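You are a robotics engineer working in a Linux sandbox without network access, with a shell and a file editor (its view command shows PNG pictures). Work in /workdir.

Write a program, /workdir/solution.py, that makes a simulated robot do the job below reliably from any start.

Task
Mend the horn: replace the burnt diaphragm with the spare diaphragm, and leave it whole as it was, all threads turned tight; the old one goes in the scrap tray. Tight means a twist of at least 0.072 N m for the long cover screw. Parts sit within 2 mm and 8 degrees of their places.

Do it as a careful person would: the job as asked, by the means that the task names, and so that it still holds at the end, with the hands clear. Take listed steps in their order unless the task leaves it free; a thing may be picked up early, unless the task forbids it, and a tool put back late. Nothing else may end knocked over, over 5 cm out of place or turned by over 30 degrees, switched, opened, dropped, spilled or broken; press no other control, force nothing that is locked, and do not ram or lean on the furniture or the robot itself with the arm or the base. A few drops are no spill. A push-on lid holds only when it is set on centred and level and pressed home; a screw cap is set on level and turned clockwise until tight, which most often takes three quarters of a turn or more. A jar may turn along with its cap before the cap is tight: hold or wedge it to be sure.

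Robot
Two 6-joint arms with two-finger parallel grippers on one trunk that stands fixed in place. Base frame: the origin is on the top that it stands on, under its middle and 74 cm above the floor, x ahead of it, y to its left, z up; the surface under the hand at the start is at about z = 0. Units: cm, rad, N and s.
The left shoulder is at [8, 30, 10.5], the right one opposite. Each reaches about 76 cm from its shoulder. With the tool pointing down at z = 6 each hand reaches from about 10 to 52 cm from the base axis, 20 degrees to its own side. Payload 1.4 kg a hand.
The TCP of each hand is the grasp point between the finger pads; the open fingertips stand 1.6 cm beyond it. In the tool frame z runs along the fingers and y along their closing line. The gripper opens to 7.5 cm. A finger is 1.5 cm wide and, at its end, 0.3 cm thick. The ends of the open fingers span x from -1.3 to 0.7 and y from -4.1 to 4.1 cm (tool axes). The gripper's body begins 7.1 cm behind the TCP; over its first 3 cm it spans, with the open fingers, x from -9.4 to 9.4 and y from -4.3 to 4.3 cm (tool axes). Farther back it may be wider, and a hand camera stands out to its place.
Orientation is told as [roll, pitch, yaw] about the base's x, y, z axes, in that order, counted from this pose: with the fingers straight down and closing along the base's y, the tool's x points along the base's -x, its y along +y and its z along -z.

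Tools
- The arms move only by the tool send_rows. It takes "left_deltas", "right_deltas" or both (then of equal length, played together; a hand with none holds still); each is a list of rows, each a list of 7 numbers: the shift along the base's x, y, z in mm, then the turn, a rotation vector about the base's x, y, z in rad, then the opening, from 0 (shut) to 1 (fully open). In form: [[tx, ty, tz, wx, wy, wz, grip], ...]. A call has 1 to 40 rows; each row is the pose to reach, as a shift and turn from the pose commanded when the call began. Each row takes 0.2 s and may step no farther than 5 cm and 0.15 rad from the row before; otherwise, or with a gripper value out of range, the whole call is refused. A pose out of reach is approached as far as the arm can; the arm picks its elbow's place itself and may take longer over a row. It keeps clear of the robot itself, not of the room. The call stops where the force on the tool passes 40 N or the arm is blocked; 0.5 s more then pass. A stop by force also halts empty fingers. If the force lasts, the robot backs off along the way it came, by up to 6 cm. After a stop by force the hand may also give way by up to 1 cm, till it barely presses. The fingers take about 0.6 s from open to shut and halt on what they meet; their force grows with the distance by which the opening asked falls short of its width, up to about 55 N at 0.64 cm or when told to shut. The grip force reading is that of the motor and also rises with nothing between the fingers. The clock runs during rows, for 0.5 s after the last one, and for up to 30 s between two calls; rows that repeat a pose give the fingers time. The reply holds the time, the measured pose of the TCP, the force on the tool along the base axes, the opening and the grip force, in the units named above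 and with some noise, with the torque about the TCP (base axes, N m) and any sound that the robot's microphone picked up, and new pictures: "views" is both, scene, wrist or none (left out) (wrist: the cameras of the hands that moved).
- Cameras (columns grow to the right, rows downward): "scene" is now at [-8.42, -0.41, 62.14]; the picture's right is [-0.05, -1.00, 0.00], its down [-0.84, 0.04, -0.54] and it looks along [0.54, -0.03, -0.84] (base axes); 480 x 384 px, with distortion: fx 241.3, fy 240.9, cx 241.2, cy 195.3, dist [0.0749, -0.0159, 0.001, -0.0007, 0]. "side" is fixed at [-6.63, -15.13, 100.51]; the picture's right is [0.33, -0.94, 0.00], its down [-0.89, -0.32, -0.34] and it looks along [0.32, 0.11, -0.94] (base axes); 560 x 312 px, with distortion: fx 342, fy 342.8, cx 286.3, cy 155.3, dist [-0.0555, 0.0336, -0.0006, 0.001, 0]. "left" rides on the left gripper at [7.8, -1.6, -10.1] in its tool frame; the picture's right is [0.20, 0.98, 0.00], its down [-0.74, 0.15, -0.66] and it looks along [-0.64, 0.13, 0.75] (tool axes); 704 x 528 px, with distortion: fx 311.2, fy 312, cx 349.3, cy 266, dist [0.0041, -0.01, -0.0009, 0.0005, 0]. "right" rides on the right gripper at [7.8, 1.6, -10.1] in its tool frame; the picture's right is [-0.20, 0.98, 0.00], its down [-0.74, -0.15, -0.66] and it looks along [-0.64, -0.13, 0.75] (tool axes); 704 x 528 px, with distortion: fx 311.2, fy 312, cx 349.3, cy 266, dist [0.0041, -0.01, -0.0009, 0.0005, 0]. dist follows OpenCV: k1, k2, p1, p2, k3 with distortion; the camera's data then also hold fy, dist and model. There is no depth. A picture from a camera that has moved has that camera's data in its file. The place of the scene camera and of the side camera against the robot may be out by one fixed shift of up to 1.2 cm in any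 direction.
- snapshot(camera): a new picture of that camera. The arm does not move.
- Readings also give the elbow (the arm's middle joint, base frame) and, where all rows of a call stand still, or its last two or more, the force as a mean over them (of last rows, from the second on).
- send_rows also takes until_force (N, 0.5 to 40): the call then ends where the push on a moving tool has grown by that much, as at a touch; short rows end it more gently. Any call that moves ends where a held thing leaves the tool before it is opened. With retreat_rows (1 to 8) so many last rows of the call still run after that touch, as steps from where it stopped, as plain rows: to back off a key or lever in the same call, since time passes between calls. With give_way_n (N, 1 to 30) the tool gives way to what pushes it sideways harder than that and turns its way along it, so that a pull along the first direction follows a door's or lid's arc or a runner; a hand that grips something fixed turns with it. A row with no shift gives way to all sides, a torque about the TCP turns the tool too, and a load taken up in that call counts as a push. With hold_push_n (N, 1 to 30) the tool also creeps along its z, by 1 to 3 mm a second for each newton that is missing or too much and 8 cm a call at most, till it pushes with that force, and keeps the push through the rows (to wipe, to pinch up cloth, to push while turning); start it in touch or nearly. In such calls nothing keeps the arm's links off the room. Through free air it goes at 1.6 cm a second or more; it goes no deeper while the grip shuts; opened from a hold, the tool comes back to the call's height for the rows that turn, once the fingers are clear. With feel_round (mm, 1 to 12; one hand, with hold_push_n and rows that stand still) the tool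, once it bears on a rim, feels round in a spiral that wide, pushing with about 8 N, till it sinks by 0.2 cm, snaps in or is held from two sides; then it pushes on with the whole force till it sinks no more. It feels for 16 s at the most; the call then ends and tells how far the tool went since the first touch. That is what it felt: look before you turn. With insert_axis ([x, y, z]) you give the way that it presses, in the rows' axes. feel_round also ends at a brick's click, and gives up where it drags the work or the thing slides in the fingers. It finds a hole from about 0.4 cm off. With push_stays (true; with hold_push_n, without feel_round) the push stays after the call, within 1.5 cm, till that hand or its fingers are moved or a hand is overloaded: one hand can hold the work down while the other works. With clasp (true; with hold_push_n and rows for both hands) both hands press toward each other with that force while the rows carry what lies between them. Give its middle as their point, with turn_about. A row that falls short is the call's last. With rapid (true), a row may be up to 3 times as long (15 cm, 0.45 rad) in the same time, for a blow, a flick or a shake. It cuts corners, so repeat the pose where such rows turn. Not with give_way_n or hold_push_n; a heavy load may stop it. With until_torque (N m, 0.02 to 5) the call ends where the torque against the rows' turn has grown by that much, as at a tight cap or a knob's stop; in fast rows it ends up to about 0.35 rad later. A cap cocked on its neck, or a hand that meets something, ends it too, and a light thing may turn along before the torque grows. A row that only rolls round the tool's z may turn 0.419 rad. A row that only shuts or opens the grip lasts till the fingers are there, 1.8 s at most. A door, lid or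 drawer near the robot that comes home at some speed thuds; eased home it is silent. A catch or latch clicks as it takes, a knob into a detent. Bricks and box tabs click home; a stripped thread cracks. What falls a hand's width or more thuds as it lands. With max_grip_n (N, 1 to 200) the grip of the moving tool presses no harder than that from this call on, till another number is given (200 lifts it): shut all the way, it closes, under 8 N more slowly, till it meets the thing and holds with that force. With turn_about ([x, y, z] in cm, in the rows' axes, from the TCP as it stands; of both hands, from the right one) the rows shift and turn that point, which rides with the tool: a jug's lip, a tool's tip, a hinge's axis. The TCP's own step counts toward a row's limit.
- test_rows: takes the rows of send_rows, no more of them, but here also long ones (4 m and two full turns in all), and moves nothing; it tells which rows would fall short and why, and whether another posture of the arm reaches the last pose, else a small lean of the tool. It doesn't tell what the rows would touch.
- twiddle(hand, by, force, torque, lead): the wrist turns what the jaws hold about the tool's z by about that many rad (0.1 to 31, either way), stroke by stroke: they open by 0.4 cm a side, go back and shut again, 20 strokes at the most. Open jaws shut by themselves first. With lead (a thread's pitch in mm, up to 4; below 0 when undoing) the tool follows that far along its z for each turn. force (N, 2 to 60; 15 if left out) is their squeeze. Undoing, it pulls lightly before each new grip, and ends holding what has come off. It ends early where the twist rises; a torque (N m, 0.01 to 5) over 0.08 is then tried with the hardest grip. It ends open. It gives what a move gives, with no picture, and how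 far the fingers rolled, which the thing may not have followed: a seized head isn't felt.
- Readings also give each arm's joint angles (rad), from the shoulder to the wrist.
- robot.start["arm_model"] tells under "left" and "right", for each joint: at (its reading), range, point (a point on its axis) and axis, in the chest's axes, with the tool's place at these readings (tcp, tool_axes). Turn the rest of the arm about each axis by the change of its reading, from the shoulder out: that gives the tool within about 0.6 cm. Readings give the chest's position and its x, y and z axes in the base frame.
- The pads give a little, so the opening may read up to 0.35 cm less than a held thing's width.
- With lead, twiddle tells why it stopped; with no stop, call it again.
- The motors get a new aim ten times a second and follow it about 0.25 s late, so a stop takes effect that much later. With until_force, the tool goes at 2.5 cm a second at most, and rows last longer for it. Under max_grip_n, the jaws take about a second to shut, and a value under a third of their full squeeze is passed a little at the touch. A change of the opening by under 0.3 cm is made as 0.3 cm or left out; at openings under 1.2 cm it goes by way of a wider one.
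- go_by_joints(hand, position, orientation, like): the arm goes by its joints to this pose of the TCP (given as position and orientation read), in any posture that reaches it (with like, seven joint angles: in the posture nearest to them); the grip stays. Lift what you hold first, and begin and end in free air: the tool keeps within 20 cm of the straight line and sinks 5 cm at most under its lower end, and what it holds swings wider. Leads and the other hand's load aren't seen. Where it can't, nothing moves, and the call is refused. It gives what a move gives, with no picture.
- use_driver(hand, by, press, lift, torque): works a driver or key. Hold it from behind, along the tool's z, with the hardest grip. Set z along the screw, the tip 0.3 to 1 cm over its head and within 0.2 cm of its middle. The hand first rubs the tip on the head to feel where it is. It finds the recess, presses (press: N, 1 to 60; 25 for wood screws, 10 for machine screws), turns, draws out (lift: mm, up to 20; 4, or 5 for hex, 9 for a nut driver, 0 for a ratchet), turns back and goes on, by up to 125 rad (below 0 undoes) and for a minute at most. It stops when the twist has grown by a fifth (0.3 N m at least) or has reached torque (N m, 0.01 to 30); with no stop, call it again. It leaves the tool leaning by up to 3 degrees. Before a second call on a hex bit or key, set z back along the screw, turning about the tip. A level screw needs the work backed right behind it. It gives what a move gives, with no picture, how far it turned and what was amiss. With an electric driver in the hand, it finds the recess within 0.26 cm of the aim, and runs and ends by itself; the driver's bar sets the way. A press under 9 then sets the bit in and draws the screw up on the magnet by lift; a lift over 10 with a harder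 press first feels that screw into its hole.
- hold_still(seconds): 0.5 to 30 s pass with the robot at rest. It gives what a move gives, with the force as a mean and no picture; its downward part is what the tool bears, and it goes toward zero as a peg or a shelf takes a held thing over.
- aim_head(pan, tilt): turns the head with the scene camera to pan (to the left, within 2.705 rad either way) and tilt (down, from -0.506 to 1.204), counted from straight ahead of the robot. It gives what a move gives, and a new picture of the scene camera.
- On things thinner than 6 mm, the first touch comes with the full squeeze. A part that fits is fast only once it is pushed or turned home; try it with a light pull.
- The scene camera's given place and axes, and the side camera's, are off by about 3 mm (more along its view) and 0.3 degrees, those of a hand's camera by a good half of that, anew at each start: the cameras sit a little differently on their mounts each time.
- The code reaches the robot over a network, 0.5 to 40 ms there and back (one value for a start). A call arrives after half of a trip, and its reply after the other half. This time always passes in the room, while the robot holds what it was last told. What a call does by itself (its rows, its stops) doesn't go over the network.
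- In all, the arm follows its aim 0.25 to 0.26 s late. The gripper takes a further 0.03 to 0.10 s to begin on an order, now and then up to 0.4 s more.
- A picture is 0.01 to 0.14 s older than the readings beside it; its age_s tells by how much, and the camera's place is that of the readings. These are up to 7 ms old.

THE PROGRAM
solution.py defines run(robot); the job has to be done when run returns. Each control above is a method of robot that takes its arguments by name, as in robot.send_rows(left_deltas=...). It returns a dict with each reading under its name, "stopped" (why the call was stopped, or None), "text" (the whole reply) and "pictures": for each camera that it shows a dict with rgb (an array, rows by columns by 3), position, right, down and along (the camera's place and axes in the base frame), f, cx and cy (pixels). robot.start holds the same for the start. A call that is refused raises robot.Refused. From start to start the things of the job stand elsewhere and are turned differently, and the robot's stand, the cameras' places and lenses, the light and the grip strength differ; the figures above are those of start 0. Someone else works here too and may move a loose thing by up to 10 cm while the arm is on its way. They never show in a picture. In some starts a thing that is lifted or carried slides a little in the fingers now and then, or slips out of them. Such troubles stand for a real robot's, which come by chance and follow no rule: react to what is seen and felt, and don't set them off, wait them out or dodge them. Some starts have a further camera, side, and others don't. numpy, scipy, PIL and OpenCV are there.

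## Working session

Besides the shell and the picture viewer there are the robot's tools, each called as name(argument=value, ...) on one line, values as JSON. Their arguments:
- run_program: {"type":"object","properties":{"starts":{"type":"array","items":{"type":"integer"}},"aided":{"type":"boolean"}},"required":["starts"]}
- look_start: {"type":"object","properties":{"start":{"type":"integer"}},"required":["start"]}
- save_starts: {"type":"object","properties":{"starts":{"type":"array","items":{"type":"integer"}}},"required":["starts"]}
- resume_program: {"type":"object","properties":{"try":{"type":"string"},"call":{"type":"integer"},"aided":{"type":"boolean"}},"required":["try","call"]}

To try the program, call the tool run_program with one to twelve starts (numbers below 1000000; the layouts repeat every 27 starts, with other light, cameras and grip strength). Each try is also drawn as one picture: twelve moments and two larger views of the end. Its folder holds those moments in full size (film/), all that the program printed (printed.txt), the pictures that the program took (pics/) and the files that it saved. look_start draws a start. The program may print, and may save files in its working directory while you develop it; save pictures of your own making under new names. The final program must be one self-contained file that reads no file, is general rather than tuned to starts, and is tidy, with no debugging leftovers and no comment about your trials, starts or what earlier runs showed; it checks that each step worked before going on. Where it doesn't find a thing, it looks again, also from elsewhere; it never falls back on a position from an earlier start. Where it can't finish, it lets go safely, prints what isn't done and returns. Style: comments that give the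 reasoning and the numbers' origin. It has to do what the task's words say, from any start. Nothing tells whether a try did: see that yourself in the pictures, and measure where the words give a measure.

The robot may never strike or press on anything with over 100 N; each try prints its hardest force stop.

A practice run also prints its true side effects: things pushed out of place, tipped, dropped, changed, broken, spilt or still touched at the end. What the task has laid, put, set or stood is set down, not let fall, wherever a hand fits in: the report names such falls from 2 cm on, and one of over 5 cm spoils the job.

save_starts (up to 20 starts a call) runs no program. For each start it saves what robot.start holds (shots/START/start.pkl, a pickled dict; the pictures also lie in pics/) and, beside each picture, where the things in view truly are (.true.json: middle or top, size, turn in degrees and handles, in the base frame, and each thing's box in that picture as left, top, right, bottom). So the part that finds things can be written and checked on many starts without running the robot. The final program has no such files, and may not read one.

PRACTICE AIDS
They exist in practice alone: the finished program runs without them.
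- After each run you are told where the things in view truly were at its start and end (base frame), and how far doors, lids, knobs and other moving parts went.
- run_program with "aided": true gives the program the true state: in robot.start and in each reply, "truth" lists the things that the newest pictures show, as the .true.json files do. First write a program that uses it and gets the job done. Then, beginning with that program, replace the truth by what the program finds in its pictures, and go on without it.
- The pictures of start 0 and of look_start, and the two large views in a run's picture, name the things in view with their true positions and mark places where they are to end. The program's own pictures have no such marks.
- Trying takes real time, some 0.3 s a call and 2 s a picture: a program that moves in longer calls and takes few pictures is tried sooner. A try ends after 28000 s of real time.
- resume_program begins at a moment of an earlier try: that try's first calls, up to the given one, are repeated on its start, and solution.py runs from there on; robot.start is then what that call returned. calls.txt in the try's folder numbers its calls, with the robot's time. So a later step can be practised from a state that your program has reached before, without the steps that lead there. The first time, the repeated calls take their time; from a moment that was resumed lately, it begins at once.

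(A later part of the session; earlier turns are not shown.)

run_program(starts=[1,2,3,4], aided=true)

```text
start 1: the program ran to its end; ended at 840 s after 535 calls; force stops 0; side effects: none; picture: runs/032_start1/film.png
truly, at the start (base frame, cm): spare diaphragm middle [18.3, -1.4, 0.8], turned -55.0 degrees; blue driver cover middle [33.2, -5.0, 9.8], turned -90.0 degrees; scrap top [33.8, 23.0, 0.4], turned -90.0 degrees; way bar (green end pushed in: it drives in; red: o middle [36.5, -35.9, 10.8], slid to -0.5 (shut -0.5, open 0.5); electric cross screwdriver middle [36.2, -36.3, 15.9], turned -37.0 degrees; electric cross screwdriver shaft middle [36.1, -36.3, 5.5], turned to 0.1 degrees (shut 0.0, open 360.0); cross screwdriver middle [42.8, -41.3, 10.1], turned -37.0 degrees; tool block middle [39.5, -38.9, 3.5], turned -37.0 degrees; scrap tray middle [33.8, 23.0, 1.5], turned -90.0 degrees; pink packing pad middle [23.3, -23.0, 0.4], turned -90.0 degrees; spirit bottle middle [18.3, -33.0, 4.1], turned -91.0 degrees; speaker horn middle [32.8, -5.0, 4.2], turned -90.0 degrees; screw block middle [21.8, 11.0, 1.3], turned -90.0 degrees; leaflet middle [55.0, -6.4, 13.3], turned -89.0 degrees
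truly, at the end (base frame, cm): spare diaphragm middle [32.7, -5.1, 8.6], turned -90.0 degrees; blue driver cover middle [33.1, -5.1, 9.8], turned -91.0 degrees; long cover screw middle [36.7, -5.2, 9.0], turned 14.0 degrees; long cover screw middle [30.6, -1.5, 9.0], turned -158.0 degrees; long cover screw middle [30.5, -8.6, 9.0], turned -114.0 degrees; burnt diaphragm middle [33.7, 23.2, 1.2], turned -51.0 degrees; scrap top [33.9, 23.0, 0.4], turned -90.0 degrees; electric cross screwdriver middle [36.2, -36.6, 15.9], turned -36.0 degrees; way bar (green end pushed in: it drives in; red: o middle [35.8, -36.9, 10.8], slid to 0.5 (shut -0.5, open 0.5); spirit bottle middle [18.3, -33.0, 4.1], turned -91.0 degrees; electric cross screwdriver shaft middle [36.1, -36.4, 5.5], turned to 9683.8 degrees (shut 0.0, open 360.0); cross screwdriver middle [42.8, -41.3, 10.1], turned -37.0 degrees; pink packing pad middle [23.3, -23.0, 0.4], turned -90.0 degrees; tool block middle [39.5, -38.9, 3.5], turned -37.0 degrees; scrap tray middle [33.9, 23.0, 1.5], turned -90.0 degrees; screw block middle [21.8, 11.0, 1.3], turned -90.0 degrees
truly, parts that move: way bar (green end pushed in: it drives in; red: o slides from -5 (shut) to 5 (open) mm: -5 at the start, -5 to 5 on the way, 5 at the end; electric cross screwdriver shaft turns from 0 (shut) to 360 (open) degrees: 0.1 at the start, 0.1 to 15526.1 on the way, 9683.8 at the end
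river(1, 11.10, True) #493 t776
  = right.dip(-0.97, [11.83 -0.02 11.14]) 0.04 at [31.7  -1.69 26.96] w 4.18 F [-2.8, -2.9, -2.5] calls 3
  p (2, 4, 4) tip [30.78 -2.6  10.87] F [-0.4, -0.8, 1.0] [0.05, 0.02, 0.03]
  .  498 l horn 1.00/210 step [-0.  -0.  -0.   0.  -0.1  0. ] sd [0.3 0.3 0.3 0.1 0.1 0.2] ERR [ -1.  -13.2  -0.3] mm yaw -2 tilt 0
  .  498 l driver 0.98/119 step [-0.6 -0.5 -0.  -0.   0.1 -0.1] sd [0.8 0.9 0.9 0.2 0.2 0.3] ERR [  0.8 -11.8  -0.4] mm tilt [ 0.2 -0.5]
  p (7, 7) tip [30.78 -2.62 10.85] F [-0.2, 0.2, 1.2] [0.1, -0.04, -0.02]
  p (10, 10) tip [30.75 -2.57 10.85] F [-0.1, 0.1, 4.2] [0.22, -0.03, -0.06]
  p (13, 13) tip [30.68 -2.58 10.78] F [1.3, 0.9, 7.3] [0.21, -0.11, -0.04]
  p (17, 17) tip [30.6  -2.59 10.65] F [1.1, 0.1, 10.9] [0.16, -0.07, 0.01]
  p (17, 17) tip [30.58 -2.61 10.55] F [0.5, 2.2, 10.2] [0.23, -0.08, -0.04]
  p (17, 17) tip [30.61 -2.58 10.45] F [2.3, 2.9, 9.3] [0.23, -0.09, 0.02]
   ## 505 heard: click
  p (17, 17) tip [30.49 -2.66 10.34] F [2.2, 1.6, 9.4] [0.18, -0.11, 0.09]
  p (13, 10, 7, 5, 5) tip [30.65 -2.63 10.44] F [1.2, 1.1, 1.9] [0.01, 0.0, -0.05]
  .  507 l horn 0.98/207 step [-0.5 -0.4 -0.2  0.1 -0.2 -0.2] sd [0.3 0.3 0.3 0.1 0.1 0.1] ERR [  1.  -12.3  -0.3] mm yaw -1 tilt 0
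  .  507 l driver 0.97/124 step [ 0.4 -2.2 -0.3 -0.1 -0.  -0.2] sd [1.9 2.2 2.2 0.3 0.5 0.4] ERR [  2.5 -12.2   0.2] mm tilt [ 0.2 -0.9]
  p (3, 0, 0) tip [30.87 -2.84 10.35] F [0.7, -0.7, -5.5] [0.0, -0.06, -0.04]
  = right.dip(1.97, [11.83 -0.02 11.14]) 0.06 at [31.11 -2.37 28.76] w 4.18 F [0.3, -0.3, -4.9] calls 3
 < run_driver True
=== STEP 12 put the driver back call 512 t 800.9 real 1012
> inspect(tool block, right) #512 t801
 .  515 r tool block 0.97/57 step [-1.2 -4.9 -2.  -0.7  0.3 -0. ] sd [2.5 3.2 2.3 0.4 0.4 0.6] ERR [-21.4 -19.3   0.1] mm yaw -2 tilt 0
.  516 r driver 0.98/113 step [ 0.1 -0.1  0.1 -0.  -0.  -0.1] sd [0.6 0.3 0.3 0.2 0.2 0.2] ERR [-14.4 -14.2  -0.9] mm tilt [-0.   0.8]
= right.settle([ 34.38 -38.8   23.95], (0.10,0.10,0.25), 0.03, [11.86 -0.03 11.11]) True at [ 34.79 -38.93  23.95] w 4.18 F [1.8, 0.5, -1.5] calls 6
= right.dip(-2.11, [11.86 -0.03 11.11]) -0.06 at [ 35.83 -39.08  21.57] w 4.18 F [-0.2, 0.9, -3.0] calls 2
= right.dip(-0.65, [11.86 -0.03 11.11]) 0.05 at [ 34.99 -38.83  16.74] w 4.18 F [-2.8, 0.8, -1.3] calls 3
= right.grip(7.50) None at [ 35.09 -38.84  16.85] w 7.48 F [-0.6, 0.4, 0.4] calls 1
=== STEP 13 take the hands away call 533 t 834.8 real 1048
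=== DONE call 535 t 839.7 real 1050

start 2: the program ran to its end; ended at 791 s after 509 calls; force stops 0; side effects: none; picture: runs/032_start2/film.png
truly, at the start (base frame, cm): spare diaphragm middle [28.2, -25.3, 1.4], turned 131.0 degrees; blue driver cover middle [38.2, -10.0, 9.8], turned -90.0 degrees; scrap top [38.8, 18.0, 0.4], turned -90.0 degrees; pink packing pad middle [32.9, -26.0, 0.4], turned -109.0 degrees; way bar (green end pushed in: it drives in; red: o middle [41.6, -44.1, 10.8], slid to -0.5 (shut -0.5, open 0.5); scrap tray middle [38.8, 18.0, 1.5], turned -90.0 degrees; electric cross screwdriver middle [41.5, -44.6, 15.9], turned -13.0 degrees; electric cross screwdriver shaft middle [41.4, -44.6, 5.5], turned to 0.1 degrees (shut 0.0, open 360.0); tool block middle [45.5, -45.6, 3.5], turned -13.0 degrees; cross screwdriver middle [49.5, -46.6, 10.1], turned -13.0 degrees; spirit bottle middle [23.3, -38.0, 4.1], turned -91.0 degrees; speaker horn middle [37.8, -10.0, 4.2], turned -90.0 degrees; leaflet middle [60.9, -10.5, 13.3], turned -90.0 degrees; screw block middle [26.8, 6.0, 1.3], turned -90.0 degrees
truly, at the end (base frame, cm): spare diaphragm middle [37.2, -10.2, 8.6], turned -95.0 degrees; blue driver cover middle [37.6, -10.2, 9.8], turned -94.0 degrees; long cover screw middle [41.3, -10.6, 9.0], turned 127.0 degrees; long cover screw middle [35.5, -6.5, 9.0], turned -107.0 degrees; long cover screw middle [34.8, -13.5, 9.0], turned -68.0 degrees; burnt diaphragm middle [39.6, 18.0, 1.2], turned -55.0 degrees; scrap top [38.8, 18.0, 0.4], turned -90.0 degrees; spirit bottle middle [23.3, -38.0, 4.1], turned -91.0 degrees; electric cross screwdriver middle [41.4, -44.9, 15.9], turned -13.0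 degrees; way bar (green end pushed in: it drives in; red: o middle [41.2, -45.3, 10.8], slid to 0.5 (shut -0.5, open 0.5); pink packing pad middle [32.9, -26.0, 0.4], turned -109.0 degrees; electric cross screwdriver shaft middle [41.4, -44.7, 5.5], turned to 8578.6 degrees (shut 0.0, open 360.0); scrap tray middle [38.8, 18.0, 1.5], turned -90.0 degrees; speaker horn middle [37.2, -10.2, 4.2], turned -96.0 degrees; cross screwdriver middle [49.5, -46.6, 10.1], turned -13.0 degrees; screw block middle [26.8, 6.0, 1.3], turned -90.0 degrees
truly, parts that move: way bar (green end pushed in: it drives in; red: o slides from -5 (shut) to 5 (open) mm: -5 at the start, -5 to 5 on the way, 5 at the end; electric cross screwdriver shaft turns from 0 (shut) to 360 (open) degrees: 0.1 at the start, 0.1 to 14433.7 on the way, 8578.6 at the end
 0.1]
 < aim_driver True
 > run_driver(1, 11.10, True) #467 t726
  = right.dip(-1.12, [12.15 -0.02 11.04]) 0.43 at [36.65 -5.69 27.15] w 4.18 F [-1.7, -1.9, 0.5] calls 3
  p (2, 4, 4) tip [35.72 -6.4  10.87] F [1.5, 2.0, 3.0] [-0.07, 0.09, 0.03]
  .  472 l horn 0.99/216 step [ 0.  -0.1 -0.1 -0.   0.   0. ] sd [0.3 0.3 0.3 0.2 0.1 0.1] ERR [-0.4 -0.3 -0.5] mm yaw -1 tilt 0
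  .  472 l driver 0.94/99 step [-0.1 -0.1  0.  -0.  -0.  -0. ] sd [0.8 0.9 0.9 0.2 0.3 0.3] ERR [ 0.2  1.  -0.2] mm tilt [ 0.6 -0.3]
  p (7, 7) tip [35.67 -6.42 10.88] F [2.2, 0.9, 6.2] [-0.02, 0.03, 0.04]
  p (10, 10) tip [35.63 -6.42 10.86] F [0.1, 0.3, 4.6] [0.04, -0.06, -0.01]
  p (13, 13) tip [35.62 -6.37 10.81] F [0.5, 0.3, 6.6] [0.01, -0.06, 0.04]
  p (17, 17) tip [35.42 -6.55 10.64] F [0.1, 0.4, 10.3] [0.02, -0.04, 0.03]
  p (17, 17) tip [35.43 -6.53 10.48] F [1.3, 0.5, 9.5] [0.06, -0.16, 0.02]
  p (17, 17) tip [35.45 -6.52 10.38] F [1.9, 1.6, 9.1] [0.11, -0.19, 0.02]
   ## 479 heard: click
  p (17, 17) tip [35.3  -6.5  10.37] F [1.4, -0.6, 11.7] [-0.07, 0.0, 0.08]
  p (13, 10, 7, 5, 5) tip [35.54 -6.3  10.39] F [2.0, 1.7, 3.7] [-0.06, 0.0, 0.0]
  .M 481 l horn 1.00/218 step [-5.3 -1.7  0.  -0.1 -0.  -5.6] sd [0.2 0.3 0.3 0.2 0.1 0.1] ERR [-0.1  0.7 -0.5] mm yaw 0 tilt 0
  .  481 l driver 0.90/100 step [ 0.  -0.8  0.   0.   0.1 -0.1] sd [3.1 2.5 2.3 0.4 0.5 0.6] ERR [ 0.6  1.4 -0.1] mm tilt [ 0.2 -0. ]
  p (3, 0, 0) tip [35.62 -6.39 10.37] F [1.7, 2.3, -1.6] [-0.04, -0.05, 0.0]
  = right.dip(1.93, [12.15 -0.02 11.04]) 0.09 at [36.06 -6.13 28.66] w 4.18 F [0.1, 0.5, -4.5] calls 3
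 < run_driver True
=== STEP 12 put the driver back call 486 t 751.4 real 949
> inspect(tool block, right) #486 t751
 .  489 r tool block 1.00/70 step [-0.8 -3.2 -1.8 -0.4  0.3 -0.1] sd [2.9 3.5 2.5 0.4 0.5 0.6] ERR [-5.6 -5.7  0. ] mm yaw -1 tilt 0
.  490 r driver 0.97/111 step [-0.2 -0.2  0.3 -0.   0.  -0.1] sd [0.7 0.3 0.3 0.2 0.3 0.2] ERR [-3.4 -3.2  0.1] mm tilt [-0.3  0.3]
= right.settle([ 41.38 -45.24  24.11], (0.10,0.10,0.25), 0.03, [12.15 -0.03 11.03]) True at [ 41.71 -45.46  24.18] w 4.18 F [3.6, -1.4, 1.6] calls 5
= right.dip(-2.20, [12.15 -0.03 11.03]) 0.13 at [ 42.42 -45.75  21.98] w 4.18 F [-1.6, 0.4, -3.4] calls 3
= right.dip(-0.45, [12.15 -0.03 11.03]) 0.17 at [ 41.67 -45.21  16.98] w 4.18 F [-1.4, 0.9, -0.8] calls 3
= right.grip(7.50) None at [ 41.66 -45.22  17.05] w 7.47 F [0.1, 0.2, -0.7] calls 1
=== STEP 13 take the hands away call 507 t 786.1 real 986
=== DONE call 509 t 791.4 real 989

start 3: the program ran to its end; ended at 821 s after 528 calls; force stops 0; side effects: none; picture: runs/032_start3/film.png
truly, at the start (base frame, cm): spare diaphragm middle [44.2, -12.4, 0.8], turned 105.0 degrees; blue driver cover middle [33.2, -15.0, 9.8], turned -90.0 degrees; scrap top [33.8, 13.0, 0.4], turned -90.0 degrees; cross screwdriver middle [43.8, -44.3, 10.1], turned 4.0 degrees; way bar (green end pushed in: it drives in; red: o middle [35.4, -44.3, 10.8], slid to -0.5 (shut -0.5, open 0.5); electric cross screwdriver middle [35.5, -44.8, 15.9], turned 4.0 degrees; electric cross screwdriver shaft middle [35.4, -44.9, 5.5], turned to 0.1 degrees (shut 0.0, open 360.0); tool block middle [39.7, -44.6, 3.5], turned 4.0 degrees; speaker horn middle [32.8, -15.0, 4.2], turned -90.0 degrees; scrap tray middle [33.8, 13.0, 1.5], turned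 -90.0 degrees; pink packing pad middle [23.3, -33.0, 0.4], turned -90.0 degrees; leaflet middle [61.4, -22.2, 13.3], turned -88.0 degrees; spirit bottle middle [18.3, -43.0, 4.1], turned -91.0 degrees; screw block middle [21.8, 1.0, 1.3], turned -90.0 degrees
truly, at the end (base frame, cm): spare diaphragm middle [32.4, -15.3, 8.6], turned -92.0 degrees; blue driver cover middle [32.8, -15.3, 9.8], turned -94.0 degrees; long cover screw middle [36.5, -15.5, 9.0], turned -77.0 degrees; long cover screw middle [30.6, -11.5, 9.0], turned 147.0 degrees; burnt diaphragm middle [34.1, 13.0, 1.2], turned -62.0 degrees; scrap top [34.0, 12.9, 0.4], turned -90.0 degrees; electric cross screwdriver middle [35.7, -45.0, 15.9], turned 4.0 degrees; way bar (green end pushed in: it drives in; red: o middle [35.6, -45.5, 10.8], slid to 0.5 (shut -0.5, open 0.5); pink packing pad middle [23.3, -33.0, 0.4], turned -90.0 degrees; spirit bottle middle [18.3, -43.0, 4.1], turned -91.0 degrees; cross screwdriver middle [43.8, -44.3, 10.1], turned 4.0 degrees; electric cross screwdriver shaft middle [35.4, -44.9, 5.5], turned to 9463.5 degrees (shut 0.0, open 360.0); speaker horn middle [32.4, -15.2, 4.2], turned -94.0 degrees; tool block middle [39.7, -44.6, 3.5], turned 4.0 degrees; scrap tray middle [34.0, 12.9, 1.5], turned -90.0 degrees; screw block middle [21.8, 1.0, 1.3], turned -90.0 degrees
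truly, parts that move: way bar (green end pushed in: it drives in; red: o slides from -5 (shut) to 5 (open) mm: -5 at the start, -5 to 5 on the way, 5 at the end; electric cross screwdriver shaft turns from 0 (shut) to 360 (open) degrees: 0.1 at the start, 0.1 to 15312 on the way, 9463.5 at the end
 #487 t760
  = right.dip(-1.32, [12.04 -0.09 11.02]) 0.08 at [ 31.77 -11.27  27.05] w 4.17 F [-3.7, -2.1, 0.5] calls 3
  p (2, 4, 4) tip [ 30.62 -12.28  10.9 ] F [-0.2, -0.3, 0.2] [0.06, 0.02, -0.04]
  .  492 l horn 1.00/223 step [ 0.  -0.1 -0.  -0.   0.   0. ] sd [0.3 0.3 0.3 0.2 0.1 0.1] ERR [-3.2 -9.6 -0.3] mm yaw -2 tilt 0
  .  492 l driver 0.91/99 step [-0.2  0.1 -0.1  0.   0.1  0. ] sd [0.9 0.8 0.9 0.2 0.3 0.3] ERR [-1.  -7.8 -0.1] mm tilt [ 0.4 -0.1]
  p (7, 7) tip [ 30.57 -12.24  10.89] F [0.5, -0.8, 1.3] [0.06, -0.1, 0.01]
  p (10, 10) tip [ 30.56 -12.28  10.84] F [0.8, 1.1, 1.4] [0.19, -0.21, -0.05]
  p (13, 13) tip [ 30.52 -12.28  10.77] F [-0.3, 0.6, 4.5] [0.11, -0.07, 0.01]
  p (17, 17) tip [ 30.46 -12.35  10.65] F [0.0, 1.7, 11.3] [0.02, -0.01, -0.05]
  p (17, 17) tip [ 30.42 -12.31  10.48] F [1.8, 1.1, 9.7] [0.15, -0.05, 0.08]
  p (17, 17) tip [ 30.41 -12.29  10.4 ] F [1.6, 0.5, 10.1] [0.14, -0.08, 0.06]
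   ## 499 heard: click
  p (17, 17) tip [ 30.23 -12.36  10.38] F [1.4, 0.6, 10.5] [-0.02, 0.05, 0.09]
  p (13, 10, 7, 5, 5) tip [ 30.48 -12.26  10.43] F [0.6, 0.5, 0.0] [0.05, 0.02, 0.0]
  .M 501 l horn 1.00/225 step [-4.1 -2.1 -0.  -0.1  0.  -3.8] sd [0.2 0.3 0.3 0.1 0.1 0.1] ERR [-2.7 -9.2 -0.3] mm yaw -2 tilt 0
  .  501 l driver 0.95/101 step [ 0.  -0.4 -0.1  0.1  0.1 -0.1] sd [3.1 2.4 2.  0.3 0.5 0.6] ERR [-1.3 -8.   0.1] mm tilt [ 0.2 -0.4]
  p (3, 0, 0) tip [ 30.44 -12.28  10.42] F [3.0, 0.6, -2.7] [-0.01, -0.02, 0.02]
  = right.dip(1.90, [12.04 -0.09 11.02]) 0.08 at [ 30.76 -11.85  29.02] w 4.17 F [1.8, 0.0, -4.1] calls 3
 < run_driver True
=== STEP 12 put the driver back call 506 t 783.8 real 1052
> inspect(tool block, right) #506 t784
 .  509 r tool block 0.97/70 step [-4.9 -1.5 -2.4 -0.1  1.  -0. ] sd [3.  2.8 2.  0.4 0.5 0.6] ERR [-13.6 -14.4   0. ] mm yaw -2 tilt 0
.  510 r driver 0.97/114 step [-0.1  0.   0.2  0.  -0.   0. ] sd [0.7 0.3 0.3 0.2 0.3 0.2] ERR [ -6.2 -11.    1. ] mm tilt [-0.1  0. ]
= right.settle([ 34.88 -45.93  24.01], (0.10,0.10,0.25), 0.03, [12.08 -0.09 10.98]) True at [ 35.29 -46.27  23.97] w 4.17 F [2.7, -1.2, -1.3] calls 4
= right.dip(-2.07, [12.08 -0.09 10.98]) 0.07 at [ 36.07 -46.81  21.93] w 4.17 F [-1.4, -0.9, -2.6] calls 3
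= right.dip(-0.31, [12.08 -0.09 10.98]) 0.08 at [ 35.41 -46.21  17.02] w 4.17 F [-1.8, 1.5, -2.3] calls 3
= right.grip(7.50) None at [ 35.4  -46.31  17.14] w 7.47 F [1.1, -0.1, 0.5] calls 1
=== STEP 13 take the hands away call 526 t 816.1 real 1087
=== DONE call 528 t 821.5 real 1090

start 4: the program ran to its end; ended at 318 s after 190 calls; force stops 0; side effects: none; picture: runs/032_start4/film.png
truly, at the start (base frame, cm): spare diaphragm middle [14.6, -21.0, 0.8], turned 101.0 degrees; blue driver cover middle [28.2, -15.0, 9.8], turned -90.0 degrees; long cover screw middle [31.9, -15.0, 9.0], turned -90.0 degrees; scrap top [28.8, 13.0, 0.4], turned -90.0 degrees; leaflet middle [51.2, -16.9, 13.3], turned -97.0 degrees; speaker horn middle [27.8, -15.0, 4.2], turned -90.0 degrees; scrap tray middle [28.8, 13.0, 1.5], turned -90.0 degrees; cross screwdriver middle [42.1, -45.2, 10.1], turned -4.0 degrees; electric cross screwdriver middle [33.9, -44.6, 15.9], turned -4.0 degrees; tool block middle [38.0, -44.9, 3.5], turned -4.0 degrees; pink packing pad middle [18.3, -33.0, 0.4], turned -90.0 degrees; spirit bottle middle [13.3, -43.0, 4.1], turned -91.0 degrees; screw block middle [16.8, 1.0, 1.3], turned -90.0 degrees
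truly, at the end (base frame, cm): spare diaphragm middle [14.6, -21.0, 0.8], turned 101.0 degrees; blue driver cover middle [28.2, -15.0, 9.8], turned -90.0 degrees; scrap top [28.8, 13.0, 0.4], turned -90.0 degrees; pink packing pad middle [18.3, -33.0, 0.4], turned -90.0 degrees; speaker horn middle [27.8, -15.0, 4.2], turned -90.0 degrees; electric cross screwdriver middle [33.9, -44.6, 15.9], turned -4.0 degrees; way bar (green end pushed in: it drives in; red: o middle [33.9, -44.1, 10.8], slid to -0.5 (shut -0.5, open 0.5); spirit bottle middle [13.3, -43.0, 4.1], turned -91.0 degrees; screw block middle [16.8, 1.0, 1.3], turned -90.0 degrees; electric cross screwdriver shaft middle [33.8, -44.6, 5.5], turned to 0.1 degrees (shut 0.0, open 360.0); cross screwdriver middle [42.1, -45.2, 10.1], turned -4.0 degrees; tool block middle [38.0, -44.9, 3.5], turned -4.0 degrees; leaflet middle [51.2, -16.9, 13.3], turned -97.0 degrees; scrap tray middle [28.8, 13.0, 1.5], turned -90.0 degrees
truly, parts that move: way bar (green end pushed in: it drives in; red: o slides from -5 (shut) to 5 (open) mm: -5 at the start, -5 to -5 on the way, -5 at the end; electric cross screwdriver shaft turns from 0 (shut) to 360 (open) degrees: 0.1 at the start, 0.1 to 0.1 on the way, 0.1 at the end
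phragm, [-0.34 -0.59  2.49]) #146 t260
  = left.grip(7.50) None at [ 14.09 -20.19   6.87] w 7.46 F [0.1, -1.5, 0.6] calls 1
  .  149 l spare diaphragm 0.76/102 step [ 0.7 -0.4  0.6 -0.1  0.3 -0.1] sd [1.3 1.4 1.3 0.5 0.5 0.5] ERR [-9.5  0.   0.8] mm yaw -1 tilt 0
  .  151 l spare diaphragm 0.75/100 step [ 1.  -0.2 -0.4 -0.   0.  -0.1] sd [0.4 0.4 0.4 0.3 0.3 0.3] ERR [-10.    0.2   0.8] mm yaw -1 tilt 0
  .  153 l spare diaphragm 0.77/103 step [ 0.3 -0.1 -0.1 -0.   0.  -0. ] sd [0.3 0.3 0.3 0.2 0.2 0.2] ERR [-10.1   0.3   0.7] mm yaw -1 tilt 0
  = left.settle([ 13.83 -20.32   2.56], (0.15,0.15,0.10), 0.03) False at [ 14.08 -20.13   6.49] w 7.46 F [-0.8, 2.7, 0.0] calls 10
  = left.grip(0) None at [ 14.08 -20.12   6.47] w 0.00 F [-0.2, 1.7, 0.5] calls 1
  = left.grip(7.50) None at [ 14.1  -20.13   6.41] w 7.50 F [-0.1, 0.9, 0.4] calls 1
  = left.dip(3) 1.84 at [ 14.27 -20.32   7.85] w 7.50 F [0.4, -2.2, -0.5] calls 1
 < pick False
< park_part False
> inspect(spare diaphragm, right, left) #166 t286
 = search(view, spare diaphragm) True [ 13.65 -21.04   0.  ] yaw -170 ERR [-9.5 -0.4  0. ] mm yaw -1 tilt 0
 .  168 l spare diaphragm 0.97/147 step [ 0.   0.   0.5  0.9 -0.3  0. ] sd [12.7 12.5  5.8  6.9  6.9  5.8] ERR [-9.5 -0.2  0.4] mm yaw -1 tilt 0
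> park_part(spare diaphragm) #168 t290
 = waiting_place(spare diaphragm, (right,left)) (left,[-0.34 -0.59  2.49],[31.85 27.38  0.  ]) 
 > pick(left, spare diaphragm, [-0.34 -0.59  2.49]) #168 t290
  = left.grip(7.50) None at [ 14.11 -20.86   7.04] w 7.50 F [-0.6, 3.7, -2.6] calls 1
  .  171 l spare diaphragm 0.74/101 step [-0.4 -0.2  0.5 -0.3  0.1 -0.4] sd [1.2 1.4 1.3 0.5 0.5 0.5] ERR [-9.  -0.3  0.8] mm yaw -1 tilt 0
  .  173 l spare diaphragm 0.78/105 step [ 0.3 -0.4 -0.2 -0.1  0.  -0.1] sd [0.3 0.4 0.4 0.3 0.3 0.3] ERR [-9.6  0.   0.8] mm yaw -1 tilt 0
  .  175 l spare diaphragm 0.77/103 step [ 0.2 -0.2 -0.1 -0.   0.  -0. ] sd [0.3 0.3 0.3 0.2 0.2 0.2] ERR [-9.7  0.1  0.7] mm yaw -1 tilt 0
  = left.settle([ 13.86 -20.34   2.56], (0.15,0.15,0.10), 0.03) False at [ 14.05 -20.84   6.66] w 7.50 F [-1.8, 4.2, 0.3] calls 10
  = left.grip(0) None at [ 14.04 -20.85   6.62] w 0.00 F [-0.8, 4.3, -0.7] calls 1
  = left.grip(7.50) None at [ 14.07 -20.84   6.63] w 7.50 F [-0.6, 3.4, -0.5] calls 1
  = left.dip(3) -0.04 at [ 14.26 -20.99   9.7 ] w 7.50 F [1.3, -3.1, 0.3] calls 3
 < pick False
< park_part False
FAILED lay the spare diaphragm ready GiveUp('the spare diaphragm could not be moved')
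['main', '<lambda>', 'persist']
```

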